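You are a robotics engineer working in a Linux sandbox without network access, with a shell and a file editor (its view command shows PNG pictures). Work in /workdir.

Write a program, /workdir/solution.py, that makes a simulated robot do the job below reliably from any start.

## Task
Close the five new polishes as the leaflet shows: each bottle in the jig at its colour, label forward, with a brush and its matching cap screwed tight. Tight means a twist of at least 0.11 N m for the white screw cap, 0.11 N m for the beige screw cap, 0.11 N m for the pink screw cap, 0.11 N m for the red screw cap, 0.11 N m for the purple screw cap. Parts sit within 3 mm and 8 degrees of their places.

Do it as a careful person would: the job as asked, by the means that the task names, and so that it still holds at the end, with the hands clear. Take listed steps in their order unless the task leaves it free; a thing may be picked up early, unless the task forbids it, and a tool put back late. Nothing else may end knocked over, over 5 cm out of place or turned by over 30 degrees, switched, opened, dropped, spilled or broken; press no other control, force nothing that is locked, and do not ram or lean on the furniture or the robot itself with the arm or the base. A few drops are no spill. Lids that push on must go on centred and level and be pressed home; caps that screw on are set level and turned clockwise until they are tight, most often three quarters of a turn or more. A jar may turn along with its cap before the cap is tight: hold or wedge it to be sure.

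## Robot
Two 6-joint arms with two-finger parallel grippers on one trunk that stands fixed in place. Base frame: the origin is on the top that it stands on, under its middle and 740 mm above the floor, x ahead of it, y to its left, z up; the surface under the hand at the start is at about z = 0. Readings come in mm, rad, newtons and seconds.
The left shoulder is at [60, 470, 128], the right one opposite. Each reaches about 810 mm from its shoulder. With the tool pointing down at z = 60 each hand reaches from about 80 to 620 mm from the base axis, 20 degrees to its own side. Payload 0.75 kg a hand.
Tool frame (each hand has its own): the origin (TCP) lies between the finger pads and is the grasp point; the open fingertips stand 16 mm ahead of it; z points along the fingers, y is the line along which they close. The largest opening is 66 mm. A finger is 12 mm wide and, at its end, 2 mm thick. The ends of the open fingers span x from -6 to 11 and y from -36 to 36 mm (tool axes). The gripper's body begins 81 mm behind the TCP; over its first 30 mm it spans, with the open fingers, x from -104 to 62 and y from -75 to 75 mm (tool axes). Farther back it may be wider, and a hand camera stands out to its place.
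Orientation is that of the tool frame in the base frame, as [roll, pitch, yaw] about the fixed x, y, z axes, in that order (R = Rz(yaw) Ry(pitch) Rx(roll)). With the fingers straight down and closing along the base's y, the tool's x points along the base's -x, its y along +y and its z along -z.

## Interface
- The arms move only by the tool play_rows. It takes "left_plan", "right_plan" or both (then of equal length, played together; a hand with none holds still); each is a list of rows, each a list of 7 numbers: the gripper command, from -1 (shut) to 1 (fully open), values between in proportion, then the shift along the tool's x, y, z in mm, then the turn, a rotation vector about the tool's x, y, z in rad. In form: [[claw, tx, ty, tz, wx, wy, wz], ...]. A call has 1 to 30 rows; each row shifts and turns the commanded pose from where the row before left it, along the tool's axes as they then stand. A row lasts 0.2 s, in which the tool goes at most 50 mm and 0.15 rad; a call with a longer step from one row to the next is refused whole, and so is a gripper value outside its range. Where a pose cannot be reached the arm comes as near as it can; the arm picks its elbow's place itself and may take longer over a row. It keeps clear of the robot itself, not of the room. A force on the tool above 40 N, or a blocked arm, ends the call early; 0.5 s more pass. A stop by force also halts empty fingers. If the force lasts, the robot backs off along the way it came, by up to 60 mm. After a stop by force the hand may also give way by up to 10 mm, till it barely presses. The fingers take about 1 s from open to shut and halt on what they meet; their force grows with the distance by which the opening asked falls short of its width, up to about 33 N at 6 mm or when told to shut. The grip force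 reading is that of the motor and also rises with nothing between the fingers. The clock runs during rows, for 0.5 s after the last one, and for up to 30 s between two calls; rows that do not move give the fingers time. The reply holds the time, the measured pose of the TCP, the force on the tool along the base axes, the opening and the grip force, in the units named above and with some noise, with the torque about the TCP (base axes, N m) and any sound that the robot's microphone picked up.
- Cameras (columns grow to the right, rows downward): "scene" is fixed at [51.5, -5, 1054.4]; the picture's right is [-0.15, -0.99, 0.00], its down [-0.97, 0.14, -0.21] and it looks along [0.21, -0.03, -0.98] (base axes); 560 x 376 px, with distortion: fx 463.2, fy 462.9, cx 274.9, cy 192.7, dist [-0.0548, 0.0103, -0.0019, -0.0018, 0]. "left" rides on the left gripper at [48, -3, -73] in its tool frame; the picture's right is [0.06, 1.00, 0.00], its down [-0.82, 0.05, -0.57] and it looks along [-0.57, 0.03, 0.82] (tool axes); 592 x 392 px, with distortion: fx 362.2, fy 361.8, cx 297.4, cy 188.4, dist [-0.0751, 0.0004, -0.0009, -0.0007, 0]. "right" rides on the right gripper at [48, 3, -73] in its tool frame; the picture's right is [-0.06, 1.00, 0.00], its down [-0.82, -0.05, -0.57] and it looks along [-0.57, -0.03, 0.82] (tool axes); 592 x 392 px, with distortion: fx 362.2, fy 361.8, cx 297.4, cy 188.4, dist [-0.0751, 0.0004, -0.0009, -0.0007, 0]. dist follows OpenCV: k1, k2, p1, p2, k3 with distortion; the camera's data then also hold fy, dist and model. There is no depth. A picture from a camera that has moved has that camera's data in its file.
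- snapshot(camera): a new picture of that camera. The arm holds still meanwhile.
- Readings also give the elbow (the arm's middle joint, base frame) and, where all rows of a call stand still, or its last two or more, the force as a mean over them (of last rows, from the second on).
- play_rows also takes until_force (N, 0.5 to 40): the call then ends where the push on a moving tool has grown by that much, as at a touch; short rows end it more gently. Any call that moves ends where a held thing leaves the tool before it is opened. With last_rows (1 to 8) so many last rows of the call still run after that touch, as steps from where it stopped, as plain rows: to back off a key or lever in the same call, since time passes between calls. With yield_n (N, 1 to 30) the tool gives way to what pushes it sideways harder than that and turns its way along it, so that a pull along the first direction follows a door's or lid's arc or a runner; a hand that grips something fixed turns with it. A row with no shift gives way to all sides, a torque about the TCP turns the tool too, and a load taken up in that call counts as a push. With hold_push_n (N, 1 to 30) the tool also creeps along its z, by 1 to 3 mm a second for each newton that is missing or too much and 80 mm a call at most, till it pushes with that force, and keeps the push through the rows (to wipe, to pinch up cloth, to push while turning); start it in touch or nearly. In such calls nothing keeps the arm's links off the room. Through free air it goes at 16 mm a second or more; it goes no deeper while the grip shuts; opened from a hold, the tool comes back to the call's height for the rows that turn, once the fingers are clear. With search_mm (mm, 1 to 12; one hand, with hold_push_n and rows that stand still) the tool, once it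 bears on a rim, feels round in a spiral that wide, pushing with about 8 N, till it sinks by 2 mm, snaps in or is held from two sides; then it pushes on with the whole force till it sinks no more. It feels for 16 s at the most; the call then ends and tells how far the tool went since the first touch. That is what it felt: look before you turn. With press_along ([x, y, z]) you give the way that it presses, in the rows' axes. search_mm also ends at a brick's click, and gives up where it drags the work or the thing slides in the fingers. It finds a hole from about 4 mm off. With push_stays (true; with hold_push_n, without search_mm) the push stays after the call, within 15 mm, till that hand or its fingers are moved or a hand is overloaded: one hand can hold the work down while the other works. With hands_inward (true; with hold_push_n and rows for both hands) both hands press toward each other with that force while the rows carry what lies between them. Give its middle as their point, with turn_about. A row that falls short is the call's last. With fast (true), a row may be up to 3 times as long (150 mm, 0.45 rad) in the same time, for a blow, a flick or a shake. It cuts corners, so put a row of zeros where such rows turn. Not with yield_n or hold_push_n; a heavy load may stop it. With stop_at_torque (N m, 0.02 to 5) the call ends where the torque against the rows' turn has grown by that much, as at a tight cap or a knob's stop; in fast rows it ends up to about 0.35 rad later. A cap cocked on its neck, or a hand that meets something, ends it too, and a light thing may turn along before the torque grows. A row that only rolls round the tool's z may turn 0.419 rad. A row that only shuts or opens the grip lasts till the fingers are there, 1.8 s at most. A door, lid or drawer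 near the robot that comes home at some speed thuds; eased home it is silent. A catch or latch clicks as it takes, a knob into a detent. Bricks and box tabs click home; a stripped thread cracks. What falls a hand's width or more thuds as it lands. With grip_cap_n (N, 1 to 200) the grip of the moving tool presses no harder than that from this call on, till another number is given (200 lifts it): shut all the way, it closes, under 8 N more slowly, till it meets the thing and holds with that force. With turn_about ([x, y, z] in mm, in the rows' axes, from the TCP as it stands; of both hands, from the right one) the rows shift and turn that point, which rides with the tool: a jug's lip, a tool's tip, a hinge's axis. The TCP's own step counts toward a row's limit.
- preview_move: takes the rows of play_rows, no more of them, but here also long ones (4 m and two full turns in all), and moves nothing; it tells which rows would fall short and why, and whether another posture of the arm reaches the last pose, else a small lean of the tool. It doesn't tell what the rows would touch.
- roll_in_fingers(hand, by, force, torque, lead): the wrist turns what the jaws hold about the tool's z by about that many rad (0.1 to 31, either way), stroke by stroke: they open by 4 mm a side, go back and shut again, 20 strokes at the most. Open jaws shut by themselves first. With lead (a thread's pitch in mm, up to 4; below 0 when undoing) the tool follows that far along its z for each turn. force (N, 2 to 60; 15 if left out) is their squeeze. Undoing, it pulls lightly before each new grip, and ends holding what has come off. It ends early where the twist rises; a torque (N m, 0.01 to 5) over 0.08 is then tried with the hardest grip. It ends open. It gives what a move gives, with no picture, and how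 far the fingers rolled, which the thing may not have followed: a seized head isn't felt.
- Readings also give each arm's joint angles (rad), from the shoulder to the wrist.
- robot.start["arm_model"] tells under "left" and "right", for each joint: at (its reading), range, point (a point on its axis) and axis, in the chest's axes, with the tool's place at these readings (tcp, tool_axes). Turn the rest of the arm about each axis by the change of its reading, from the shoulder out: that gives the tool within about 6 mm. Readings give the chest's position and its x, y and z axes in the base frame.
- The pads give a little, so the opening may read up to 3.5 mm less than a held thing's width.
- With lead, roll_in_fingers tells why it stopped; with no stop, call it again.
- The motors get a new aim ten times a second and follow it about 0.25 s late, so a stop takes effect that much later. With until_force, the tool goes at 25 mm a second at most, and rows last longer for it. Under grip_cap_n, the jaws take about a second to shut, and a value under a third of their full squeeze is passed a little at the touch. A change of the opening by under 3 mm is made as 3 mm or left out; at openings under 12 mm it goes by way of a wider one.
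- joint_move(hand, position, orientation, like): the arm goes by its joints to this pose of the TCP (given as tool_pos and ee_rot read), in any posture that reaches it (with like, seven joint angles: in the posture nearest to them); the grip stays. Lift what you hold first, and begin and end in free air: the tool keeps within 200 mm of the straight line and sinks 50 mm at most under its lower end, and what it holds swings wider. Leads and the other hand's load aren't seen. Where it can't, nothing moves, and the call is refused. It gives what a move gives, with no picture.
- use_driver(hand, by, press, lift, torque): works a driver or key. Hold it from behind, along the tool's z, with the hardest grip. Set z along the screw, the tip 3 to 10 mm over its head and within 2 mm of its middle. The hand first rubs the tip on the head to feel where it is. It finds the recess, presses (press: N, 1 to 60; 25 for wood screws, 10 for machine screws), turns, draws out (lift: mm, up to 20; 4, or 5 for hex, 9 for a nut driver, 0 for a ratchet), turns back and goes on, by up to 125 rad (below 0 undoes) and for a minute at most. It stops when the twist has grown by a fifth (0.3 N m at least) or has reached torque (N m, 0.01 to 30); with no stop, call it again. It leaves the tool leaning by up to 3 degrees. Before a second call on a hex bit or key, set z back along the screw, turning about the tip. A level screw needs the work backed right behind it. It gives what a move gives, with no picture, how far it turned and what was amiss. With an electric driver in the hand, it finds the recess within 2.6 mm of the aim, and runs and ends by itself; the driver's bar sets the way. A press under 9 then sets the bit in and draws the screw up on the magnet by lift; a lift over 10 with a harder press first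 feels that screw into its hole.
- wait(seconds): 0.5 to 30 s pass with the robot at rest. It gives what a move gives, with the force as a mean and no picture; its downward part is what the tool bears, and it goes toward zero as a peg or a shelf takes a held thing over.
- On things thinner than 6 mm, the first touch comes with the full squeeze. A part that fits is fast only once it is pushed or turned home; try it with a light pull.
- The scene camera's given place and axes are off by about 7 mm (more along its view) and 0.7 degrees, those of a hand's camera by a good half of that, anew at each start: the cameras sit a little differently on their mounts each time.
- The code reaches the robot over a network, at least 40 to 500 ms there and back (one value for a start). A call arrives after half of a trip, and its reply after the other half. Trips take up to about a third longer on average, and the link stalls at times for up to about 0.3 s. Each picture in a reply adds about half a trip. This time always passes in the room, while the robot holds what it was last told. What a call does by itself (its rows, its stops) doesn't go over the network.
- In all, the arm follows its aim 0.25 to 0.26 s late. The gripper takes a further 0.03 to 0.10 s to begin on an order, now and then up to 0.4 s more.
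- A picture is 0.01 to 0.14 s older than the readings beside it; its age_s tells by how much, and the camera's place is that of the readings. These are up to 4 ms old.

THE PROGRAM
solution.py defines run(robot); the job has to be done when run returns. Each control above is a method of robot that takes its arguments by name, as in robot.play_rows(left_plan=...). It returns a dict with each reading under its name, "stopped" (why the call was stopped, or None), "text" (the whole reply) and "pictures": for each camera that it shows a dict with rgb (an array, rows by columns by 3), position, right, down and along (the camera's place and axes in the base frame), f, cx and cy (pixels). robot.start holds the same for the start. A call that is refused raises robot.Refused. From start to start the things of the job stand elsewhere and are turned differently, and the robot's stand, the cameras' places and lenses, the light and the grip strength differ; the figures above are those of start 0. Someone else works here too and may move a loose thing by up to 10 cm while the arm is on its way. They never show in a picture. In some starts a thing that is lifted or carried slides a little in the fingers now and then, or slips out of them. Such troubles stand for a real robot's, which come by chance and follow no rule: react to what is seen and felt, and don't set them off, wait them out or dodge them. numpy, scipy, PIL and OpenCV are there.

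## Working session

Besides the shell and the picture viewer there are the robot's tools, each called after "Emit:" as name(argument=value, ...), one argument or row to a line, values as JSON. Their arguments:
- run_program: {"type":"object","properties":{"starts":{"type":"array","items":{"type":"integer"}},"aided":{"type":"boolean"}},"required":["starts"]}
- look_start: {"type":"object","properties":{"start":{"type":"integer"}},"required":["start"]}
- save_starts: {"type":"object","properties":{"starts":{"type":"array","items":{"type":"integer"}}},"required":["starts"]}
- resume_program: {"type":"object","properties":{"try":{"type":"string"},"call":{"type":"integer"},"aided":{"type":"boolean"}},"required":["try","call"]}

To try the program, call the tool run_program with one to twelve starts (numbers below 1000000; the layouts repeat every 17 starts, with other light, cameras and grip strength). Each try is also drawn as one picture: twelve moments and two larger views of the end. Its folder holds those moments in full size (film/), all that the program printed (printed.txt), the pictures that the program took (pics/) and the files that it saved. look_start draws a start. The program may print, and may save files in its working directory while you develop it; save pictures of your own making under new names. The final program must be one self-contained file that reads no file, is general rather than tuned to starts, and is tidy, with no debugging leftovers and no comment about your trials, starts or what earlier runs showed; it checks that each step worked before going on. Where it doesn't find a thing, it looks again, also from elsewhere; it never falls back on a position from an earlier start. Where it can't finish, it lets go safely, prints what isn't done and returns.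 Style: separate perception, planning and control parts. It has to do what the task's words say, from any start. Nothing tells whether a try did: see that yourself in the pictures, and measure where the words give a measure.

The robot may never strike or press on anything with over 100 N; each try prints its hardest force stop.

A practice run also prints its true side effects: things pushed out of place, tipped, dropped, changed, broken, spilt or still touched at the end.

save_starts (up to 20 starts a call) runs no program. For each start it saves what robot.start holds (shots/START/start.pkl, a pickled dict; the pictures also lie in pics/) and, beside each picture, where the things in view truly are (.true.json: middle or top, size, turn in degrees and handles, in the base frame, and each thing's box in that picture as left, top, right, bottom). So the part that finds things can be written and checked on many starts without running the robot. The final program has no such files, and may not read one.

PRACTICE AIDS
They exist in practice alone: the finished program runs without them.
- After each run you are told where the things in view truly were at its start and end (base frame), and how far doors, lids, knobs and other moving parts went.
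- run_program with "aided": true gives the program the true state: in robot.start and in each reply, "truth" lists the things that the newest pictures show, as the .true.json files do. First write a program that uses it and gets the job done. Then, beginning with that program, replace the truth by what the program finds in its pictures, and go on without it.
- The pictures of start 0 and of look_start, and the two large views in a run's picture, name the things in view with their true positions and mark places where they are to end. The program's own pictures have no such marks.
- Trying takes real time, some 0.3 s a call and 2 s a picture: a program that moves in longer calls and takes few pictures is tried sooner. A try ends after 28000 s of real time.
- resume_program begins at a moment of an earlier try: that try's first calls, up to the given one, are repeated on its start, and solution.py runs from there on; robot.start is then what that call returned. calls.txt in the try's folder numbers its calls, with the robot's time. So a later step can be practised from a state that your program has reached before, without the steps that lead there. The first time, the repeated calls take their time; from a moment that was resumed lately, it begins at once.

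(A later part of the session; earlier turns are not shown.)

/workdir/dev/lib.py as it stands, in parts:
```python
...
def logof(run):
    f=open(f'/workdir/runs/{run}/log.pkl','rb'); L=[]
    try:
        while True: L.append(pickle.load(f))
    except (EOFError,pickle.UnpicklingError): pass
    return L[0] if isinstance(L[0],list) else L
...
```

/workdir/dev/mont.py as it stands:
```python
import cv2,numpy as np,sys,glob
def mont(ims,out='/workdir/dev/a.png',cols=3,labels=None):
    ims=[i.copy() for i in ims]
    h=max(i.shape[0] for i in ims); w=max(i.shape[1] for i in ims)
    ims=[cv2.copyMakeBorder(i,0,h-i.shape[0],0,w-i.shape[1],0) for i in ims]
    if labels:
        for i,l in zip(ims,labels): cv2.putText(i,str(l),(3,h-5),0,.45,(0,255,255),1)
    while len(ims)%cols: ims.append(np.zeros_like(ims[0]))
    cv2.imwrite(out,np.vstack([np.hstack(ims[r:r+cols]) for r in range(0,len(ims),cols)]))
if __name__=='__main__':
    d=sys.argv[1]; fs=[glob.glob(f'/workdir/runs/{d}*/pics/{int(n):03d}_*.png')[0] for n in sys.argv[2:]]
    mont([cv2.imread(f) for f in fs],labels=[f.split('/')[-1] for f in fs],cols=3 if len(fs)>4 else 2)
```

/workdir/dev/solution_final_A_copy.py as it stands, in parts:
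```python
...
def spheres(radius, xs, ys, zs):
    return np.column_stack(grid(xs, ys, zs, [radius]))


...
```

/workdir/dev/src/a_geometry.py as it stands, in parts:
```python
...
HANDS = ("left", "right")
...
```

```bash
cd /workdir; grep -h "provoked\|inserted" runs/038_start*/out.txt | cut -c1-110; echo; grep -h -A75 "PROVOKE catch red" runs/038_start400011/out.txt | grep -v "centre\|AIM\|follow\|evidence\|descend [1-9]" | cut -c1-150 | head -60
```

```text
[114]    provoked [3.64 0.25 7.44] 2.36 [([261.0, -55.0, 43.0], 21)]
[123]    inserted [ 6.31 -0.3   5.85] [([263.0, -55.0, 42.0], 21)]
[275]    provoked [ 0.56 -0.59  3.77] 2.57 [([269.0, 51.0, 39.0], 2)]
[279]    inserted [ 0.07 -0.52  0.69] [([269.0, 51.0, 36.0], 2)]
[411]    provoked [-1.92  0.67  9.48] 9.52 [([279.0, 160.0, 46.0], 15)]
[418]    inserted [-1.72 -0.26  0.17] [([279.0, 159.0, 37.0], 6)]
[221]    provoked [-7.83 -0.56  3.67] 2.33 [([198.0, -54.0, 40.0], 27)]
[227]    inserted [-8.36 -0.52  2.82] [([198.0, -55.0, 39.0], 30)]
[376]    provoked [7.31 0.08 2.86] 5.48 [([213.0, 54.0, 41.0], 29)]
[379]    inserted [ 7.92 -0.63  2.53] [([213.0, 53.0, 40.0], 29)]
[113]    provoked [-0.75 -3.59 14.04] -0.32 [([306.0, -111.0, 49.0], 1)]
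[118]    inserted [-0.28 -1.18  0.86] [([306.0, -108.0, 36.0], 2)]
[246]    provoked [-2.33 -0.35 12.65] 7.75 [([304.0, 0.0, 48.0], 7)]
[253]    inserted [ 1.73  0.64 11.63] [([308.0, 1.0, 47.0], 7)]
[411]    provoked [0.17 4.73 2.98] 4.1 [([306.0, 114.0, 41.0], 30)]
[414]    inserted [-0.06  5.02  3.42] [([307.0, 113.0, 41.0], 29)]
[209]    provoked [ 0.62 -6.96  3.02] 8.83 [([306.0, -62.0, 41.0], 27)]
[212]    inserted [ 0.56 -6.85  3.11] [([306.0, -62.0, 41.0], 27)]
[453]    provoked [-0.41 -7.71  4.08] 4.75 [([305.0, 46.0, 41.0], 24)]
[462]    inserted [-0.35 -2.14  7.06] [([305.0, 52.0, 44.0], 25)]
[113]    provoked [ 0.64 -0.31  6.31] -1.51 [([257.0, -58.0, 41.0], 1)]
[120]    inserted [ 0.53 -0.27  1.21] [([257.0, -59.0, 36.0], 1)]
[258]    provoked [-0.18 -3.73  8.55] 9.88 [([256.0, 47.0, 44.0], 19)]
[265]    inserted [ 0.14 -0.93  8.84] [([256.0, 50.0, 45.0], 22)]
[442]    provoked [-5.47 -0.74  4.75] 5.98 [([250.0, 158.0, 42.0], 25)]
[448]    inserted [-7.41 -0.28  0.9 ] [([248.0, 157.0, 39.0], 31)]
[204]    provoked [ 0.39 -1.68 11.09] 3.88 [([306.0, -105.0, 47.0], 8)]
[211]    inserted [-0.37 -3.92  3.31] [([305.0, -107.0, 40.0], 8)]
[369]    provoked [-0.   -2.23 14.79] -0.97 [([306.0, 3.0, 48.0], 1)]
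[377]    inserted [-0.09 -1.29  2.58] [([307.0, 4.0, 36.0], 0)]

[198] PROVOKE catch red bottle [-0.01  3.98 -0.  ]
[209]    provoked [ 0.62 -6.96  3.02] 8.83 [([306.0, -62.0, 41.0], 27)]
[210]    descend 0.0 7.0/3.0(+3.0,9N) [ 1.4  0.5 -0.2]
[212]    inserted [ 0.56 -6.85  3.11] [([306.0, -62.0, 41.0], 27)]
[212] SETBACK in carry the red bottle does not go in
[219]      alt 0.49 0.61 [-5.21  8.38 29.52]
[219]   HOLD red bottle [-5.21  0.48  8.38 -0.07 29.52  0.07] SLID [-0.9858, 0.0005, -0.1678, 7.6901, 0.0001, 1.0, 0.0024, -0.1896, 0.1678, 0.0023, -0
[219]   over 26.0 [ 0.48  7.52 24.29]
[221]      alt 0.54 0.52 [-4.99 -1.63  2.58]
[221]   HOLD red bottle [ 0.22 -0.07 -0.29  0.04 -0.04 -0.03]  [-0.7734, 0.0, -0.6339, 15.0618, -0.0005, 1.0, 0.0007, 0.3387, 0.6339, 0.0009, -0.7734,
[221]   over 18.0 [-1.15 -0.88 27.51]
[231]      alt 0.49 0.51 [-3.01 -3.45  3.06]
[231]   HOLD red bottle [-0.    0.1   0.25  0.02 -0.    0.  ]  [-0.7734, 0.0, -0.6339, 15.0618, -0.0005, 1.0, 0.0007, 0.3387, 0.6339, 0.0009, -0.7734,
[231]   over 18.0 [ 0.96  0.42 14.66]
[235]    descend 0.0 1.3/8.5(-0.7,2N) 4.8/8.2(+3.9,7N) 6.2/8.2(+8.0,9N) [ 1.1  0.1 -1. ]
[236]    !! stopped in row 2 (left hand): it sank and bears again, or is held from two  []
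[236]   FELT [  2.05 -10.51  -5.15] 0, 0.0], [0.0, 0.0, 1.0]] stopped in row 2 (left hand): it sank and bears again, or is held from two sides; the co
[236]    descend 0.0 [ 3.2  2.5 -0.6]
[237] SETBACK in carry the red bottle does not go in
[243]      alt 0.55 0.59 [-0.37  0.41  4.94]
[243]   HOLD red bottle [-0.04  0.16 -0.53  0.02  0.36  0.  ]  [-0.7734, 0.0, -0.6339, 15.0618, -0.0005, 1.0, 0.0007, 0.3387, 0.6339, 0.0009, -0.7734,
[243]   over 26.0 [ 0.03 -0.42 31.01]
[245]      alt 0.55 0.44 [6.4  9.71 7.5 ]
[245]   HOLD red bottle [ 0.17  0.21 -0.64  0.01  0.48 -0.  ]  [-0.7734, 0.0, -0.6339, 15.0618, -0.0005, 1.0, 0.0007, 0.3387, 0.6339, 0.0009, -0.7734,
[245]   over 18.0 [ 0.44  0.16 25.82]
[250]      alt 0.48 0.41 [ 7.08  9.09 12.46]
[250]   HOLD red bottle [-0.52  0.19 -0.28  0.03  0.17 -0.  ]  [-0.7734, 0.0, -0.6339, 15.0618, -0.0005, 1.0, 0.0007, 0.3387, 0.6339, 0.0009, -0.7734,
[250]   over 18.0 [-0.57 -0.6  17.02]
[255]    descend 0.0 0.8/14.1(+1.7,2N) 1.4/8.5(-0.9,2N) 1.1/8.2(+4.0,6N) 2.0/8.1(+8.0,10N) [ 0.6  0.3 -0.3]
[256]   FELT [2.2  0.73 7.99] l went since the first touch: [1.0, 1.5, 0.1] chest position: [0.0, 0.1, 128.1] chest axes: [[1.0, 0.0, 0.0001], [0.0, 1
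[257]    descend 0.0 4.0/8.1(+4.1,13N) [0.7 0.2 0.4]
[258]   FELT [2.16 0.73 8.04] l went since the first touch: [0.1, 2.4, 0.3] chest position: [0.0, 0.1, 128.1] chest axes: [[1.0, 0.0, 0.0001], [0.0, 1
[259]    descend 0.0 4.6/8.0(+4.0,8N) [0.6 0.2 0.9]
[260] SETBACK in carry the red bottle does not go in
[267]      alt 0.6 0.63 [-0.12  0.1   5.07]
[267]   HOLD red bottle [ 0.24  0.16 -1.05 -0.08  0.22  0.12]  [-0.7734, 0.0, -0.6339, 15.0618, -0.0005, 1.0, 0.0007, 0.3387, 0.6339, 0.0009, -0.7734,
[267]   over 12.0 [-1.56 -0.67 15.8 ]
[270]      alt 0.61 0.63 [-0.1   0.02  5.04]
[270]   HOLD red bottle [ 0.27  0.12 -1.17 -0.09  0.24  0.12]  [-0.7734, 0.0, -0.6339, 15.0618, -0.0005, 1.0, 0.0007, 0.3387, 0.6339, 0.0009, -0.7734,
[270]   over 4.0 [0.02 0.31 9.85]
[274]      alt 0.6 0.62 [-0.08 -0.    5.07]
[274]   HOLD red bottle [ 0.25  0.05 -1.04 -0.07  0.26  0.09]  [-0.7734, 0.0, -0.6339, 15.0618, -0.0005, 1.0, 0.0007, 0.3387, 0.6339, 0.0009, -0.7734,
[274]   over 4.0 [0.17 0.02 0.6 ]
[274]    descend 0.0 [ 0.1 -0.1 -0.3]
[277] SETBACK the red bottle had to be put down
[282]   JIG (array([-0.11,  0.3 , -0.28, -0.01,  0.3 ,  0.02]), 0.79)
[286]   LOST red bottle [170.  100.   25.5]
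[288]      nested red bottle [(0, 0.0), (29, 0.0), (33, 0.0), (34, 0.0), (35, 0.0), (0, 0.0), (0, 0.0), (0, 0.0), (0, 0.0)]
[288]   search red bottle [150.48 132.94 254.51] [(array([154.,  99.,  25.]), 0.87)]
[292]   CONFIRM red bottle [154.04  98.96  25.77] 1.0 False 0.77
```

```bash
cd /workdir; grep -h -A70 "PROVOKE catch white" runs/038_start400012/out.txt | grep -v "centre\|AIM\|follow\|evidence\|descend [1-9]" | cut -c1-150 | head -50
```

```text
[433] PROVOKE catch white bottle [ 3.1  -0.03 -0.  ]
[442]    provoked [-5.47 -0.74  4.75] 5.98 [([250.0, 158.0, 42.0], 25)]
[443]    descend 0.0 5.5/4.6(+4.6,10N) [ 0.2 -0.2  0.1]
[444]   FELT [-4.99 -0.69  4.55] ent since the first touch: [0.1, 0.8, -0.2] chest position: [-0.1, -0.0, 128.1] chest axes: [[1.0, 0.0, 0.0001], [0.0
[446]    descend 0.0 6.8/2.0(+2.0,12N) 7.2/0.9(+2.9,13N) [-0.6 -0.7  0. ]
[448]    inserted [-7.41 -0.28  0.9 ] [([248.0, 157.0, 39.0], 31)]
[448] SETBACK in carry the white bottle does not go in
[454]      alt 0.33 0.38 [5.67 5.15 0.06]
[454]   HOLD white bottle [ 0.29  0.43 -2.14 -0.02 -0.04  0.04]  [-0.0025, 0.647, -0.7625, 24.1356, 1.0, 0.0007, -0.0027, 0.193, -0.0012, -0.7625, -0.
[454]   over 26.0 [ 2.8  -0.58 32.03]
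[456]      alt 0.34 0.39 [6.04 5.94 0.08]
[456]   HOLD white bottle [-0.96 -0.09 -0.98  0.03  0.01 -0.09]  [-0.0025, 0.647, -0.7625, 24.1356, 1.0, 0.0007, -0.0027, 0.193, -0.0012, -0.7625, -0.
[456]   over 18.0 [-2.47  0.39 26.42]
[459]      alt 0.42 0.61 [-4.11  3.14 30.65]
[459]   HOLD white bottle [-4.11  0.19  3.14 -0.04 30.65  0.09] SLID [-0.0025, 0.647, -0.7625, 24.1356, 1.0, 0.0007, -0.0027, 0.193, -0.0012, -0.7625,
[459]   over 18.0 [ 9.01 -0.76 22.11]
[463]      alt 0.44 0.31 [  5.23   7.88 -29.82]
[463]   HOLD white bottle [-0.39 -0.01 -0.59 -0.01 -0.16  0.03]  [-0.0045, 0.1651, -0.9863, 26.0663, 1.0, 0.0008, -0.0045, 0.4352, 0.0, -0.9863, -0.16
[463]   over 18.0 [-0.17 -0.65 17.11]
[465]    descend 0.0 0.5/14.5(+1.7,4N) 0.5/14.4(+4.7,11N) [ 0.2 -0.5  0.1]
[466]    !! stopped in row 2 (left hand): it sank and bears again, or is held from two  []
[466]   FELT [-3.09 -0.84  1.75] 0, 0.0], [0.0, 0.0, 1.0]] stopped in row 2 (left hand): it sank and bears again, or is held from two sides; the comma
[467]    descend 0.0 1.8/9.9(+10.1,22N) [-1.9 -0.3  0.4]
[468]   FELT [-5.28 -3.34 15.28]  left forearm leant on something, up to 5 N chest position: [-0.1, -0.0, 128.1] chest axes: [[1.0, 0.0, 0.0001], [0.0
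[470]    descend 0.0 8.3/14.6(+3.2,5N) 8.3/14.6(+8.0,21N) [ 0.3 -0.7  0.8]
[471] SETBACK in carry the white bottle does not go in
[473] SETBACK in carry the white bottle cannot be set the way it is held
[475]    no route left [249.33 153.42  99.55] [350.32 -37.07  70.97]
[476]    no route left [248.73 153.33 100.05] [132.38  -1.74  70.97]
[484]      alt 0.48 0.28 [  5.02   7.75 -29.82]
[484]   HOLD white bottle [-0.17 -0.05 -0.2  -0.03  0.42 -0.  ]  [-0.0045, 0.1651, -0.9863, 26.0663, 1.0, 0.0008, -0.0045, 0.4352, 0.0, -0.9863, -0.16
[484]   over 12.0 [-0.09 -0.42 16.11]
[486]      alt 0.49 0.29 [  5.01   7.76 -29.81]
[486]   HOLD white bottle [-0.19 -0.05 -0.16 -0.03  0.46  0.03]  [-0.0045, 0.1651, -0.9863, 26.0663, 1.0, 0.0008, -0.0045, 0.4352, 0.0, -0.9863, -0.16
[486]   over 4.0 [ 0.19 -0.2  11.18]
[489]      alt 0.49 0.29 [  5.04   7.73 -29.8 ]
[489]   HOLD white bottle [-0.18 -0.06 -0.24 -0.03  0.53  0.01]  [-0.0045, 0.1651, -0.9863, 26.0663, 1.0, 0.0008, -0.0045, 0.4352, 0.0, -0.9863, -0.16
[489]   over 4.0 [-0.25 -0.18  3.82]
[490]    descend 0.0 0.5/0.4(+0.4,2N) [ 0.  -0.1 -0.2]
[493] SETBACK the white bottle had to be put down
[498]   JIG (array([ 0.55, -0.1 ,  0.19,  0.17,  0.7 , -0.3 ]), 0.82)
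[502] MOVE white bottle 0 left  -50.0 50.0 40.0 False 2.5 [ 88.5  201.14  14.43]
[514]    descend 0.0 0.8/17.3(-0.4,2N) 1.0/11.1(-0.4,3N) 0.8/6.2(+0.7,2N) 1.4/1.8(-1.4,2N) 1.2/-0.3(-0.1,2N) [-0.2 -0.3 -0.1]
[516]   gripped white bottle 27.3 [-0.61  0.19 -2.27 -0.28  0.01  0.06]
[516]   LOST white bottle [ 88.71 200.73  14.18]
[518]      alt 0.66 0.67 [ 0.21 -0.09 -2.41]
[518]   HOLD white bottle [ 0.08  0.33  0.19  0.01 -0.2   0.03]  [0.0, 0.6396, -0.7687, 25.0532, 1.0, -0.0, 0.0, 0.0, -0.0, -0.7687, -0.6396, 24.7016]
```

```bash
cd /workdir/dev; cat > t127.py <<'E'
from lib import *
import re,collections
for run in sorted(os.path.basename(d) for p in sys.argv[1:] for d in glob.glob(f'/workdir/runs/{p}_*')):
    try: L=logof(run)
    except Exception as e: continue
    for i,(n,k,r) in enumerate(L):
        for l in r.get('text','').split('\n'):
            if 'leant' in l or 'touch' in l and 'first touch' not in l:
                h='left' if 'left' in l else 'right'
                print(run,i,l[-110:],[x for x in k if 'plan' not in x],r.get(h+'_tool_pos'),r.get(h+'_joint angles'),r.get(h+'_elbow'))
E
python t127.py 027 028 029 030 031 032 034 037 038 | cut -c1-300 | head -50
```

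```text
038_start400012 460 the left forearm leant on something, up to 6 N [] [267.5, 157.0, 54.7] [0.66, 0.897, 0.0, 1.318, 0.784, 2.119, -2.519] [275.1, 304.2, 268.9]
038_start400012 462 the left forearm leant on something, up to 5 N [] [268.1, 158.0, 54.9] [0.656, 0.901, 0.0, 1.316, 0.785, 2.129, -2.522] [276.0, 304.0, 268.0]
038_start400012 464 the left forearm leant on something, up to 4 N [] [268.6, 159.1, 52.3] [0.654, 0.906, 0.0, 1.314, 0.782, 2.126, -2.529] [276.2, 304.0, 265.8]
038_start400012 468 the left forearm leant on something, up to 5 N ['hold_push_n', 'search_mm', 'press_along'] [264.5, 155.4, 52.4] [0.681, 0.948, 0.0, 1.269, 0.792, 2.187, -2.557] [275.9, 295.0, 255.0]
```

```bash
cd /workdir/dev; cat src/e_space.py; grep -n "def forward" -A32 src/a_geometry.py; grep -n "def joint_room" -A8 src/a_geometry.py; grep -n "def hand_spheres" -B2 -A22 src/*.py | cut -d- -f3- | head -40
```

```text
# ======================================================================================================================
# Planning: room to move
# ======================================================================================================================

def spheres(radius, xs, ys, zs):
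    return np.column_stack(grid(xs, ys, zs, [radius]))


def finger_points(opening, side, step=5.0):
    """Points along the four long edges of one finger, in the tool frame, section by section."""
    zs = np.r_[np.arange(FINGER[0, 0], -10, -step), np.arange(-10, FINGER[-1, 0] - 1, -2 * step)]
    x0, x1, inner, outer = (np.interp(-zs, -FINGER[:, 0], FINGER[:, i]) for i in range(1, 5))
    return np.stack([np.c_[x, side * (opening / 2 + y), zs] for x in (x0, x1) for y in (inner, outer)], 1)


def hand_spheres(opening):
    """The gripper as spheres (x, y, z, radius) in the tool frame; the bulky parts carry a safety margin."""
    edges = np.vstack([finger_points(opening, side) for side in (-1, 1)])
    fingers = np.vstack([edges.reshape(-1, 3), ((edges[:, :2] + edges[:, 2:]) / 2).reshape(-1, 3)])
    return np.vstack([
        np.c_[fingers, np.clip(-0.06 * fingers[:, Z], 0, 3)],
        spheres(19, [-19, 13], np.linspace(-62, 62, 7), [-87]),                # rail
        spheres(14, [32, 48], [0], [-78]),                                     # camera
        spheres(16, [-96], [-14, 14], [-104, -118]),                           # box on the back of the hand
        spheres(18, [-74, -50], [-12, 12], [-120]),
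        spheres(48, [0], [0], [-140, -170, -200])])                            # wrist


def box(pose, size, centre=(0, 0, 0), rounding=0.0):
    """An obstacle: a box about a centre in the frame pose, its upright edges rounded."""
    return inverse(pose @ shift(*centre)), np.array(size) / 2 - [rounding, rounding, 0], rounding


def column(x, y, radius, height):
    return box(shift(x, y), (2 * radius, 2 * radius, 2 * height), rounding=radius)


def distance(points, obstacle):
    to_box, half, rounding = obstacle
    excess = np.abs(points @ to_box[:3, :3].T + to_box[:3, 3]) - half
    flat = np.hypot(np.maximum(excess[..., X], 0), np.maximum(excess[..., Y], 0))
    flat += np.minimum(np.maximum(excess[..., X], excess[..., Y]), 0) - rounding
    height = excess[..., Z]
    return np.hypot(np.maximum(flat, 0), np.maximum(height, 0)) + np.minimum(np.maximum(flat, height), 0)


def clearance(model, tools, body, obstacles, enough=20.0):
    """For each tool pose, the least distance of the body's spheres and the forearm from table and obstacles.

    It is negative for a pose that the arm cannot take.
    """
    q = model.joints(tools)
    result = np.full(len(tools), -99.0)
    reached = joint_room(q) > -0.03
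    if reached.any():
        forearm = spheres(42, [0], [0], np.linspace(0, FOREARM - 40, 6))
        points = np.concatenate([apply(tools[reached], body[:, :3]),
                                 apply(model.links(q[reached])[0], forearm[:, :3])], 1)
        radii = np.r_[body[:, 3], forearm[:, 3]]
        room = np.minimum((points[..., Z] - radii).min(1), enough)
        middle = points.mean(0)
        scatter = np.linalg.norm(points - middle, axis=2).max(0) + radii
        for obstacle in obstacles:
            near = distance(middle, obstacle) < scatter + enough
            if near.any():
                room = np.minimum(room, (distance(points[:, near], obstacle) - radii[near]).min(1))
        result[reached] = room
    return result


def line(start, goal, step):
    """Poses after start on the straight way to goal."""
    change = gap(goal, start)
    count = int(max(1, np.ceil(np.linalg.norm(change[:3]) / step), np.ceil(np.linalg.norm(change[3:]) / 0.1)))
    return np.array([nudge(start, change * (i + 1) / count) for i in range(count)])


def raised(model, tools, height):
    """Tool poses this much higher on a hand's way down: plumb or, beside the arm's base, along the fingers."""
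    beside = np.linalg.norm(tools[..., :2, 3] - SHOULDER[model.hand][:2], axis=-1, keepdims=True) < 160
    aside = beside * tools[..., :2, Z] / np.minimum(tools[..., Z:3, Z], -0.5)
    return shift(height * aside[..., X], height * aside[..., Y], height) @ tools


def sweep(model, a, b, step):
    """Tool poses on the way from the joint angles a to b, along which every joint turns evenly."""
    fine = model.tool(np.linspace(a, b, 21))
    change = gap(fine[1:], fine[:-1])
    pace = np.maximum(np.linalg.norm(change[:, :3], axis=1) / step, np.linalg.norm(change[:, 3:], axis=1) / 0.12)
    return model.tool(np.linspace(a, b, int(np.ceil(20 * pace.max() + 1e-6)) + 1)[1:])


def route(model, start, goal, body, obstacles, step=35.0):
    """A free way between two tool poses, as low and direct as it can be; None if there is none.

    Where needed the hand rises, draws in toward its shoulder, and swings aside, away from the robot's mast.
    """
    def lifted(pose, height, inward):
        back = inward * unit((SHOULDER[model.hand] - pose[:3, 3]) * [1, 1, 0])
        return shift(*back[:2], max(0.0, height - pose[Z, 3])) @ pose

    def way(first, second, aside, pace):
        a, b = model.joints(first), model.joints(second)
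        swing = aside * np.sign(SHOULDER[model.hand][Y]) * np.eye(6)[0]
        corners = [a, a + swing, b + swing, b] if aside else [a, b]
        legs = [sweep(model, before, after, pace) for before, after in zip(corners, corners[1:])]
        up, down = ([] if np.allclose(*ends) else [line(*ends, pace)] for ends in ((start, first), (second, goal)))
        return np.concatenate(up + legs + down)

    needed = np.clip(clearance(model, np.array([start, goal]), body, obstacles).min() - 1, -20, 10)
    for aside, inward, height in itertools.product((0, 0.35, 0.7), (0, 50, 120), (0, 110, 140, 170, 210, 260)):
        ends = np.array([lifted(start, height, inward), lifted(goal, height, inward)])
        if joint_room(model.joints(ends)).min() > -0.03:
            if clearance(model, way(*ends, aside, 10.0), body, obstacles).min() > needed:
                return way(*ends, aside, step)
    return None


def viewpoints(model, target, headings, leans, ranges, row=-0.12):
    """Tool poses from which the camera sees the target from a distance, a little above the picture's middle."""
    heading, lean, far = grid(headings, leans, ranges)
    seen = apply(model.lens, far[:, None] * unit(np.array([0, row, 1.0])))
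    return shift(*target) @ attitude(heading, lean) @ shift(*-seen.T)
90:def forward(hand, q):
91-    """Poses of the elbow and of the tool at joint angles (..., 6)."""
92-    elbow = shift(*SHOULDER[hand]) @ turn(Z, q[..., 0]) @ turn(Y, q[..., 1]) @ shift(*UPPER_ARM) @ turn(Y, q[..., 2])
93-    wrist = elbow @ shift(z=FOREARM) @ turn(Z, q[..., 3]) @ turn(Y, q[..., 4]) @ turn(Z, q[..., 5])
94-    return elbow, wrist @ shift(z=WRIST_TO_TCP)
95-
96-
97-def backward(hand, tool):
98-    """Joint angles for tool pose(s), elbow up; not a number where the pose is too far."""
99-    wrist = tool[..., :3, 3] - WRIST_TO_TCP * tool[..., :3, Z] - SHOULDER[hand]
100-    upper, crank = np.linalg.norm(UPPER_ARM), np.arctan2(UPPER_ARM[X], UPPER_ARM[Z])
101-    cosine = ((wrist ** 2).sum(-1) - upper ** 2 - FOREARM ** 2) / (2 * upper * FOREARM)
102-    bend = np.arccos(np.where(np.abs(cosine) < 1, cosine, np.nan))
103-    q0, q2 = bearing(wrist), bend + crank
104-    q1 = (np.arctan2(np.hypot(wrist[..., X], wrist[..., Y]), wrist[..., Z]) - crank
105-          - np.arctan2(FOREARM * np.sin(bend), upper + FOREARM * np.cos(bend)))
106-    rest = turn(Y, -q1 - q2) @ turn(Z, -q0) @ tool
107-    return np.stack([q0, q1, q2, bearing(rest[..., Z]), np.arccos(np.clip(rest[..., Z, Z], -1, 1)),
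108-                     np.arctan2(rest[..., Z, Y], -rest[..., Z, X])], -1)
109-
110-
111-def joint_room(q):
112-    """How far the angles stay inside their ranges; negative when they do not."""
113-    return np.nan_to_num(np.minimum(q - JOINT_RANGE[:, 0], JOINT_RANGE[:, 1] - q).min(-1), nan=-1.0)
114-
115-
116-def slack(q):
117-    """How far each joint trails its aim; the shoulder's friction grows with the load of the outstretched arm."""
118-    reach = UPPER_ARM[X] * np.cos(q[1]) + UPPER_ARM[Z] * np.sin(q[1]) + FOREARM * np.sin(q[1] + q[2])
119-    return np.array([0.0015, 0.001 + 2.5e-5 * abs(reach), 0.005, 0.0015, 0.0015, 0.002])
120-
121-
122-class ArmModel:
111:def joint_room(q):
112-    """How far the angles stay inside their ranges; negative when they do not."""
113-    return np.nan_to_num(np.minimum(q - JOINT_RANGE[:, 0], JOINT_RANGE[:, 1] - q).min(-1), nan=-1.0)
114-
115-
116-def slack(q):
117-    """How far each joint trails its aim; the shoulder's friction grows with the load of the outstretched arm."""
118-    reach = UPPER_ARM[X] * np.cos(q[1]) + UPPER_ARM[Z] * np.sin(q[1]) + FOREARM * np.sin(q[1] + q[2])
119-    return np.array([0.0015, 0.001 + 2.5e-5 * abs(reach), 0.005, 0.0015, 0.0015, 0.002])


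src/e_space.py:18:def hand_spheres(opening):
    """The gripper as spheres (x, y, z, radius) in the tool frame; the bulky parts carry a safety margin."""
    edges = np.vstack([finger_points(opening, side) for side in (-1, 1)])
    fingers = np.vstack([edges.reshape(-1, 3), ((edges[:, :2] + edges[:, 2:]) / 2).reshape(-1, 3)])
    return np.vstack([
        np.c_[fingers, np.clip(-0.06 * fingers[:, Z], 0, 3)],
        spheres(19, [-19, 13], np.linspace(-62, 62, 7), [-87]),                # rail
        spheres(14, [32, 48], [0], [-78]),                                     # camera
        spheres(16, [-96], [-14, 14], [-104, -118]),                           # box on the back of the hand
        spheres(18, [-74, -50], [-12, 12], [-120]),
        spheres(48, [0], [0], [-140, -170, -200])])                            # wrist


def box(pose, size, centre=(0, 0, 0), rounding=0.0):
    """An obstacle: a box about a centre in the frame pose, its upright edges rounded."""
    return inverse(pose @ shift(*centre)), np.array(size) / 2 - [rounding, rounding, 0], rounding


def column(x, y, radius, height):
    return box(shift(x, y), (2 * radius, 2 * radius, 2 * height), rounding=radius)


def distance(points, obstacle):
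```

```bash
cd /workdir/dev; cat > t128.py <<'E'
from lib import *
B=np.vstack([spheres(16, [-96], [-14, 14], [-104, -118]),spheres(18, [-74, -50], [-12, 12], [-120])]); RAIL=spheres(19, [-19, 13], np.linspace(-62, 62, 7), [-87])
def selfgap(q,B):
    d=np.array([np.sin(q[4])*np.cos(q[5]),-np.sin(q[4])*np.sin(q[5]),-np.cos(q[4])]); p=B[:,:3]-[0,0,-200]
    s=np.clip(p@d,0,300); return (np.linalg.norm(p-s[:,None]*d,axis=1)-B[:,3]).min()
D=[]
for run in sorted(os.path.basename(d) for p in sys.argv[1:] for d in glob.glob(f'/workdir/runs/{p}_*')):
    L=logof(run)
    for i,(n,k,r) in enumerate(L):
        for h in HANDS:
            if h+'_plan' in k:
                q=np.delete(r[h+'_joint angles'],2); D.append((round(selfgap(q,B),1),round(selfgap(q,RAIL),1),q[4],q[5],'leant' in r['text'],run,i))
D.sort(); print(len(D)); seen={}
for d in D[:400]:
    if seen.setdefault(d[5],0)<(12 if d[4] or d[5]=='038_start400012' else 2): print(*d); seen[d[5]]+=1
E
python t128.py 027 028 029 030 031 032 034 037 038 | head -40
```

```text
Traceback (most recent call last):
  File "/workdir/dev/t128.py", line 8, in <module>
    L=logof(run)
  File "/workdir/dev/lib.py", line 12, in logof
    f=open(f'/workdir/runs/{run}/log.pkl','rb'); L=[]
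FileNotFoundError: [Errno 2] No such file or directory: '/workdir/runs/027_start100019/log.pkl'
```

```bash
cd /workdir/dev; ls ../runs/*/log.pkl | cut -d/ -f3 | cut -c1-3 | uniq -c | tr '\n' ' '; echo; sed -i 's/^    L=logof(run)$/    if not os.path.exists(f"\/workdir\/runs\/{run}\/log.pkl"): continue\n    L=logof(run)/' t128.py; python t128.py 027 028 029 030 031 032 034 037 038 | head -40; df -h /workdir | tail -1
```

```text
      1 003       1 006       1 007       1 008       1 009       1 010       1 011       2 012      11 013       1 014       2 019       1 020      11 022      12 030       8 031      12 032       2 034       6 037       6 038 
29930
14.1 70.2 2.065 -2.852 False 037_start400003 267
17.0 72.0 2.04 -2.848 False 037_start400003 264
17.7 73.5 2.023 -2.878 False 030_start208 299
22.2 54.9 2.187 -2.557 True 038_start400012 468
27.9 77.6 1.953 2.82 False 030_start212 411
27.9 77.6 1.953 2.82 False 030_start212 412
28.1 52.4 2.173 -2.44 False 038_start400012 475
28.1 52.4 2.173 -2.44 False 038_start400012 476
28.1 52.4 2.173 -2.44 False 038_start400012 477
28.1 59.7 2.126 -2.529 False 038_start400012 465
28.1 59.7 2.126 -2.529 True 038_start400012 464
28.3 54.5 2.161 -2.461 False 038_start400012 473
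28.3 54.5 2.161 -2.461 False 038_start400012 474
28.3 59.3 2.129 -2.522 True 038_start400012 462
28.3 60.7 2.117 -2.536 False 038_start400012 471
28.3 60.7 2.117 -2.536 False 038_start400012 472
28.5 60.6 2.117 -2.532 False 038_start400012 470
30.7 77.0 1.955 2.758 False 032_start233 445
31.2 77.3 1.95 2.758 False 032_start233 446
31.8 79.4 1.923 2.805 False 031_start300007 415
32.1 79.4 1.922 2.801 False 031_start300007 414
40.2 72.6 1.969 -2.519 False 037_start400005 463
40.7 73.2 1.962 -2.52 False 037_start400005 461
43.4 84.9 1.822 -2.768 False 031_start300008 389
43.4 84.9 1.822 -2.768 False 031_start300008 390
43.8 84.3 1.829 -2.726 False 030_start214 446
43.8 84.3 1.829 -2.726 False 030_start214 447
44.4 83.9 1.833 -2.693 False 031_start300009 382
44.6 86.4 1.798 2.813 False 030_start208 348
45.4 83.7 1.834 2.656 False 030_start211 444
45.7 83.8 1.831 2.656 False 030_start211 443
45.8 79.6 1.881 -2.546 False 032_start216 261
45.9 79.7 1.88 -2.546 False 032_start216 260
46.0 87.9 1.773 2.862 False 030_start215 367
46.0 87.9 1.773 2.862 False 030_start215 368
46.2 85.6 1.803 -2.719 False 031_start300009 405
46.9 88.1 1.766 2.841 False 034_start402 367
46.9 88.1 1.766 2.843 False 034_start402 366
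47.1 86.0 1.794 2.714 False 030_start205 368
/dev/vda        252G  8.1G   74G  10% /
```

```bash
cd /workdir/dev; ls src; wc -l src/*; cat final.py; cat t128.py
```

```text
a_geometry.py
b_shapes.py
c_vision.py
d_things.py
e_space.py
f_plan.py
g_arm.py
h_watch.py
i_hands.py
j_job.py
   150 src/a_geometry.py
   156 src/b_shapes.py
   203 src/c_vision.py
   429 src/d_things.py
   125 src/e_space.py
   308 src/f_plan.py
   190 src/g_arm.py
   404 src/h_watch.py
   270 src/i_hands.py
    85 src/j_job.py
  2320 total
import glob,re,sys,ast
src=''.join(open(f).read() for f in sorted(glob.glob('/workdir/dev/src/[a-z]_*.py')))
out=''.join(l for l in src.splitlines(True) if not l.strip().startswith('say(') and not l.rstrip().endswith('#D'))
tree=ast.parse(out); assert 'say(' not in out
path=sys.argv[1] if len(sys.argv)>1 else '/workdir/solution.py'
open(path,'w').write(out); print(len(out.splitlines()),'lines; longest',max(map(len,out.splitlines())))
words=re.findall(r'\w+',out)
from collections import Counter
C=Counter(words)
for n in ast.walk(tree):
    if isinstance(n,(ast.FunctionDef,ast.ClassDef)) and C[n.name]<2 and not n.name.startswith('__'): print('unused def',n.name)
    if isinstance(n,ast.Name) and isinstance(n.ctx,ast.Store) and C[n.id]<2: print('unused name',n.id,n.lineno)
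    if isinstance(n,ast.Attribute) and isinstance(n.ctx,ast.Store) and C[n.attr]<2: print('unused attr',n.attr,n.lineno)
    if isinstance(n,ast.alias) and C[n.asname or n.name]<2: print('unused import',n.name)
    if isinstance(n,ast.FunctionDef):
        loads={m.id for m in ast.walk(n) if isinstance(m,ast.Name) and isinstance(m.ctx,ast.Load)}
        for v in {m.id for m in ast.walk(n) if isinstance(m,ast.Name) and isinstance(m.ctx,ast.Store)}|{a.arg for a in n.args.args}:
            if v not in loads and v not in('_','self'): print('unused local',n.name,v)
print([ (i+1,len(l)) for i,l in enumerate(out.splitlines()) if len(l)>125])
from lib import *
B=np.vstack([spheres(16, [-96], [-14, 14], [-104, -118]),spheres(18, [-74, -50], [-12, 12], [-120])]); RAIL=spheres(19, [-19, 13], np.linspace(-62, 62, 7), [-87])
def selfgap(q,B):
    d=np.array([np.sin(q[4])*np.cos(q[5]),-np.sin(q[4])*np.sin(q[5]),-np.cos(q[4])]); p=B[:,:3]-[0,0,-200]
    s=np.clip(p@d,0,300); return (np.linalg.norm(p-s[:,None]*d,axis=1)-B[:,3]).min()
D=[]
for run in sorted(os.path.basename(d) for p in sys.argv[1:] for d in glob.glob(f'/workdir/runs/{p}_*')):
    if not os.path.exists(f"/workdir/runs/{run}/log.pkl"): continue
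    L=logof(run)
    for i,(n,k,r) in enumerate(L):
        for h in HANDS:
            if h+'_plan' in k:
                q=np.delete(r[h+'_joint angles'],2); D.append((round(selfgap(q,B),1),round(selfgap(q,RAIL),1),q[4],q[5],'leant' in r['text'],run,i))
D.sort(); print(len(D)); seen={}
for d in D[:400]:
    if seen.setdefault(d[5],0)<(12 if d[4] or d[5]=='038_start400012' else 2): print(*d); seen[d[5]]+=1
```

```bash
cd /workdir/dev; cat src/e_space.py; cat src/a_geometry.py
```

```text
# ======================================================================================================================
# Planning: room to move
# ======================================================================================================================

def spheres(radius, xs, ys, zs):
    return np.column_stack(grid(xs, ys, zs, [radius]))


def finger_points(opening, side, step=5.0):
    """Points along the four long edges of one finger, in the tool frame, section by section."""
    zs = np.r_[np.arange(FINGER[0, 0], -10, -step), np.arange(-10, FINGER[-1, 0] - 1, -2 * step)]
    x0, x1, inner, outer = (np.interp(-zs, -FINGER[:, 0], FINGER[:, i]) for i in range(1, 5))
    return np.stack([np.c_[x, side * (opening / 2 + y), zs] for x in (x0, x1) for y in (inner, outer)], 1)


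def hand_spheres(opening):
    """The gripper as spheres (x, y, z, radius) in the tool frame; the bulky parts carry a safety margin."""
    edges = np.vstack([finger_points(opening, side) for side in (-1, 1)])
    fingers = np.vstack([edges.reshape(-1, 3), ((edges[:, :2] + edges[:, 2:]) / 2).reshape(-1, 3)])
    return np.vstack([
        np.c_[fingers, np.clip(-0.06 * fingers[:, Z], 0, 3)],
        spheres(19, [-19, 13], np.linspace(-62, 62, 7), [-87]),                # rail
        spheres(14, [32, 48], [0], [-78]),                                     # camera
        spheres(16, [-96], [-14, 14], [-104, -118]),                           # box on the back of the hand
        spheres(18, [-74, -50], [-12, 12], [-120]),
        spheres(48, [0], [0], [-140, -170, -200])])                            # wrist


def box(pose, size, centre=(0, 0, 0), rounding=0.0):
    """An obstacle: a box about a centre in the frame pose, its upright edges rounded."""
    return inverse(pose @ shift(*centre)), np.array(size) / 2 - [rounding, rounding, 0], rounding


def column(x, y, radius, height):
    return box(shift(x, y), (2 * radius, 2 * radius, 2 * height), rounding=radius)


def distance(points, obstacle):
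    to_box, half, rounding = obstacle
    excess = np.abs(points @ to_box[:3, :3].T + to_box[:3, 3]) - half
    flat = np.hypot(np.maximum(excess[..., X], 0), np.maximum(excess[..., Y], 0))
    flat += np.minimum(np.maximum(excess[..., X], excess[..., Y]), 0) - rounding
    height = excess[..., Z]
    return np.hypot(np.maximum(flat, 0), np.maximum(height, 0)) + np.minimum(np.maximum(flat, height), 0)


def clearance(model, tools, body, obstacles, enough=20.0):
    """For each tool pose, the least distance of the body's spheres and the forearm from table and obstacles.

    It is negative for a pose that the arm cannot take.
    """
    q = model.joints(tools)
    result = np.full(len(tools), -99.0)
    reached = joint_room(q) > -0.03
    if reached.any():
        forearm = spheres(42, [0], [0], np.linspace(0, FOREARM - 40, 6))
        points = np.concatenate([apply(tools[reached], body[:, :3]),
                                 apply(model.links(q[reached])[0], forearm[:, :3])], 1)
        radii = np.r_[body[:, 3], forearm[:, 3]]
        room = np.minimum((points[..., Z] - radii).min(1), enough)
        middle = points.mean(0)
        scatter = np.linalg.norm(points - middle, axis=2).max(0) + radii
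        for obstacle in obstacles:
            near = distance(middle, obstacle) < scatter + enough
            if near.any():
                room = np.minimum(room, (distance(points[:, near], obstacle) - radii[near]).min(1))
        result[reached] = room
    return result


def line(start, goal, step):
    """Poses after start on the straight way to goal."""
    change = gap(goal, start)
    count = int(max(1, np.ceil(np.linalg.norm(change[:3]) / step), np.ceil(np.linalg.norm(change[3:]) / 0.1)))
    return np.array([nudge(start, change * (i + 1) / count) for i in range(count)])


def raised(model, tools, height):
    """Tool poses this much higher on a hand's way down: plumb or, beside the arm's base, along the fingers."""
    beside = np.linalg.norm(tools[..., :2, 3] - SHOULDER[model.hand][:2], axis=-1, keepdims=True) < 160
    aside = beside * tools[..., :2, Z] / np.minimum(tools[..., Z:3, Z], -0.5)
    return shift(height * aside[..., X], height * aside[..., Y], height) @ tools


def sweep(model, a, b, step):
    """Tool poses on the way from the joint angles a to b, along which every joint turns evenly."""
    fine = model.tool(np.linspace(a, b, 21))
    change = gap(fine[1:], fine[:-1])
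    pace = np.maximum(np.linalg.norm(change[:, :3], axis=1) / step, np.linalg.norm(change[:, 3:], axis=1) / 0.12)
    return model.tool(np.linspace(a, b, int(np.ceil(20 * pace.max() + 1e-6)) + 1)[1:])


def route(model, start, goal, body, obstacles, step=35.0):
    """A free way between two tool poses, as low and direct as it can be; None if there is none.

    Where needed the hand rises, draws in toward its shoulder, and swings aside, away from the robot's mast.
    """
    def lifted(pose, height, inward):
        back = inward * unit((SHOULDER[model.hand] - pose[:3, 3]) * [1, 1, 0])
        return shift(*back[:2], max(0.0, height - pose[Z, 3])) @ pose

    def way(first, second, aside, pace):
        a, b = model.joints(first), model.joints(second)
        swing = aside * np.sign(SHOULDER[model.hand][Y]) * np.eye(6)[0]
        corners = [a, a + swing, b + swing, b] if aside else [a, b]
        legs = [sweep(model, before, after, pace) for before, after in zip(corners, corners[1:])]
        up, down = ([] if np.allclose(*ends) else [line(*ends, pace)] for ends in ((start, first), (second, goal)))
        return np.concatenate(up + legs + down)

    needed = np.clip(clearance(model, np.array([start, goal]), body, obstacles).min() - 1, -20, 10)
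    for aside, inward, height in itertools.product((0, 0.35, 0.7), (0, 50, 120), (0, 110, 140, 170, 210, 260)):
        ends = np.array([lifted(start, height, inward), lifted(goal, height, inward)])
        if joint_room(model.joints(ends)).min() > -0.03:
            if clearance(model, way(*ends, aside, 10.0), body, obstacles).min() > needed:
                return way(*ends, aside, step)
    return None


def viewpoints(model, target, headings, leans, ranges, row=-0.12):
    """Tool poses from which the camera sees the target from a distance, a little above the picture's middle."""
    heading, lean, far = grid(headings, leans, ranges)
    seen = apply(model.lens, far[:, None] * unit(np.array([0, row, 1.0])))
    return shift(*target) @ attitude(heading, lean) @ shift(*-seen.T)
"""Close five nail polishes: bottles into the jig, brushes into the bottles, caps on and tight.

Lengths are in mm, angles in rad unless a name or a docstring says degrees. A pose is a 4 x 4 matrix.
"""
import contextlib
import functools
import itertools
from dataclasses import dataclass, field, replace

import cv2
import numpy as np
from scipy.optimize import least_squares, lsq_linear
from scipy.spatial.transform import Rotation

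# ======================================================================================================================
# Geometry and kinematics
# ======================================================================================================================

X, Y, Z = range(3)
UP = np.array([0.0, 0.0, 1.0])
HANDS = ("left", "right")
SHOULDER = {"left": np.array([60.0, 470.0, 128.0]), "right": np.array([60.0, -470.0, 128.0])}
UPPER_ARM, FOREARM, WRIST_TO_TCP = np.array([59.55, 0.0, 300.0]), 300.0, 199.8
JOINT_RANGE = np.array([[-2.6, 2.6], [-1.6, 1.2], [0.3, 3.0], [-2.2, 2.2], [0.3, 2.17], [-3.0, 3.0]])


def shift(x=0.0, y=0.0, z=0.0):
    """Pose(s) that only translate."""
    offset = np.stack(np.broadcast_arrays(x, y, z), -1)
    pose = np.tile(np.eye(4), offset.shape[:-1] + (1, 1))
    pose[..., :3, 3] = offset
    return pose


def turn(axis, angle):
    """Pose(s) that only rotate about one axis."""
    pose = np.tile(np.eye(4), np.shape(angle) + (1, 1))
    i, j = (axis + 1) % 3, (axis + 2) % 3
    pose[..., i, i] = pose[..., j, j] = np.cos(angle)
    pose[..., j, i] = np.sin(angle)
    pose[..., i, j] = -np.sin(angle)
    return pose


def make_pose(axes, position):
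    pose = shift(*np.moveaxis(np.asarray(position, float), -1, 0))
    pose[..., :3, :3] = axes
    return pose


def inverse(pose):
    return np.linalg.inv(pose)


def apply(pose, points):
    """Points (m, 3) carried by pose(s) (..., 4, 4)."""
    return np.atleast_2d(points) @ np.swapaxes(pose[..., :3, :3], -1, -2) + pose[..., None, :3, 3]


def nudge(pose, step):
    """Pose(s) moved by step[:3] and turned about their own origin by the rotation vector step[3:]."""
    axes = Rotation.from_rotvec(step[..., 3:]).as_matrix() @ pose[..., :3, :3]
    return make_pose(axes, pose[..., :3, 3] + step[..., :3])


def gap(pose, origin):
    """The step that nudges origin onto pose."""
    spin = Rotation.from_matrix(pose[..., :3, :3] @ np.swapaxes(origin[..., :3, :3], -1, -2)).as_rotvec()
    return np.concatenate([pose[..., :3, 3] - origin[..., :3, 3], spin], -1)


def unit(vector):
    return vector / (np.linalg.norm(vector, axis=-1, keepdims=True) + 1e-9)


def bearing(vector):
    return np.arctan2(vector[..., Y], vector[..., X])


def grid(*axes):
    """All combinations of the given values, one flat array for each argument."""
    return [a.ravel() for a in np.meshgrid(*axes, indexing="ij")]


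def attitude(heading, lean):
    """A tool that points down, its camera facing the heading, its fingers leaning that way by lean."""
    return turn(Z, heading) @ turn(Y, np.pi - np.asarray(lean))


def forward(hand, q):
    """Poses of the elbow and of the tool at joint angles (..., 6)."""
    elbow = shift(*SHOULDER[hand]) @ turn(Z, q[..., 0]) @ turn(Y, q[..., 1]) @ shift(*UPPER_ARM) @ turn(Y, q[..., 2])
    wrist = elbow @ shift(z=FOREARM) @ turn(Z, q[..., 3]) @ turn(Y, q[..., 4]) @ turn(Z, q[..., 5])
    return elbow, wrist @ shift(z=WRIST_TO_TCP)


def backward(hand, tool):
    """Joint angles for tool pose(s), elbow up; not a number where the pose is too far."""
    wrist = tool[..., :3, 3] - WRIST_TO_TCP * tool[..., :3, Z] - SHOULDER[hand]
    upper, crank = np.linalg.norm(UPPER_ARM), np.arctan2(UPPER_ARM[X], UPPER_ARM[Z])
    cosine = ((wrist ** 2).sum(-1) - upper ** 2 - FOREARM ** 2) / (2 * upper * FOREARM)
    bend = np.arccos(np.where(np.abs(cosine) < 1, cosine, np.nan))
    q0, q2 = bearing(wrist), bend + crank
    q1 = (np.arctan2(np.hypot(wrist[..., X], wrist[..., Y]), wrist[..., Z]) - crank
          - np.arctan2(FOREARM * np.sin(bend), upper + FOREARM * np.cos(bend)))
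    rest = turn(Y, -q1 - q2) @ turn(Z, -q0) @ tool
    return np.stack([q0, q1, q2, bearing(rest[..., Z]), np.arccos(np.clip(rest[..., Z, Z], -1, 1)),
                     np.arctan2(rest[..., Z, Y], -rest[..., Z, X])], -1)


def joint_room(q):
    """How far the angles stay inside their ranges; negative when they do not."""
    return np.nan_to_num(np.minimum(q - JOINT_RANGE[:, 0], JOINT_RANGE[:, 1] - q).min(-1), nan=-1.0)


def slack(q):
    """How far each joint trails its aim; the shoulder's friction grows with the load of the outstretched arm."""
    reach = UPPER_ARM[X] * np.cos(q[1]) + UPPER_ARM[Z] * np.sin(q[1]) + FOREARM * np.sin(q[1] + q[2])
    return np.array([0.0015, 0.001 + 2.5e-5 * abs(reach), 0.005, 0.0015, 0.0015, 0.002])


class ArmModel:
    """Where an arm and its camera truly are at given motor readings, by errors that calibration finds."""

    # Expected sizes of the joints' offsets, the base's shift and turn, and the camera's shift and turn on its mount.
    SPREAD = np.array([0.012, 0.005, 0.005, 0.04, 0.035, 0.035, 6, 2.5, 1.2, 0.003, 0.003, 0.001,
                       3.5, 3, 3, 0.006, 0.006, 0.006])

    def __init__(self, hand, mount):
        self.hand, self.mount = hand, mount
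        self.table_tints = []    # the colour that this arm's camera gives to the table, picture by picture
        self.mishaps = []        # tool poses at which this arm has failed
        self.set_errors(np.zeros(len(self.SPREAD)))

    def set_errors(self, errors):
        self.errors = errors
        self.base = nudge(shift(*SHOULDER[self.hand]), errors[6:12]) @ shift(*-SHOULDER[self.hand])
        self.lens = nudge(self.mount, errors[12:])

    def links(self, q):
        return [self.base @ pose for pose in forward(self.hand, q + self.errors[:6])]

    def tool(self, q):
        return self.links(q)[1]

    def camera(self, q):
        return self.tool(q) @ self.lens

    def joints(self, tool):
        return backward(self.hand, inverse(self.base) @ tool) - self.errors[:6]
```

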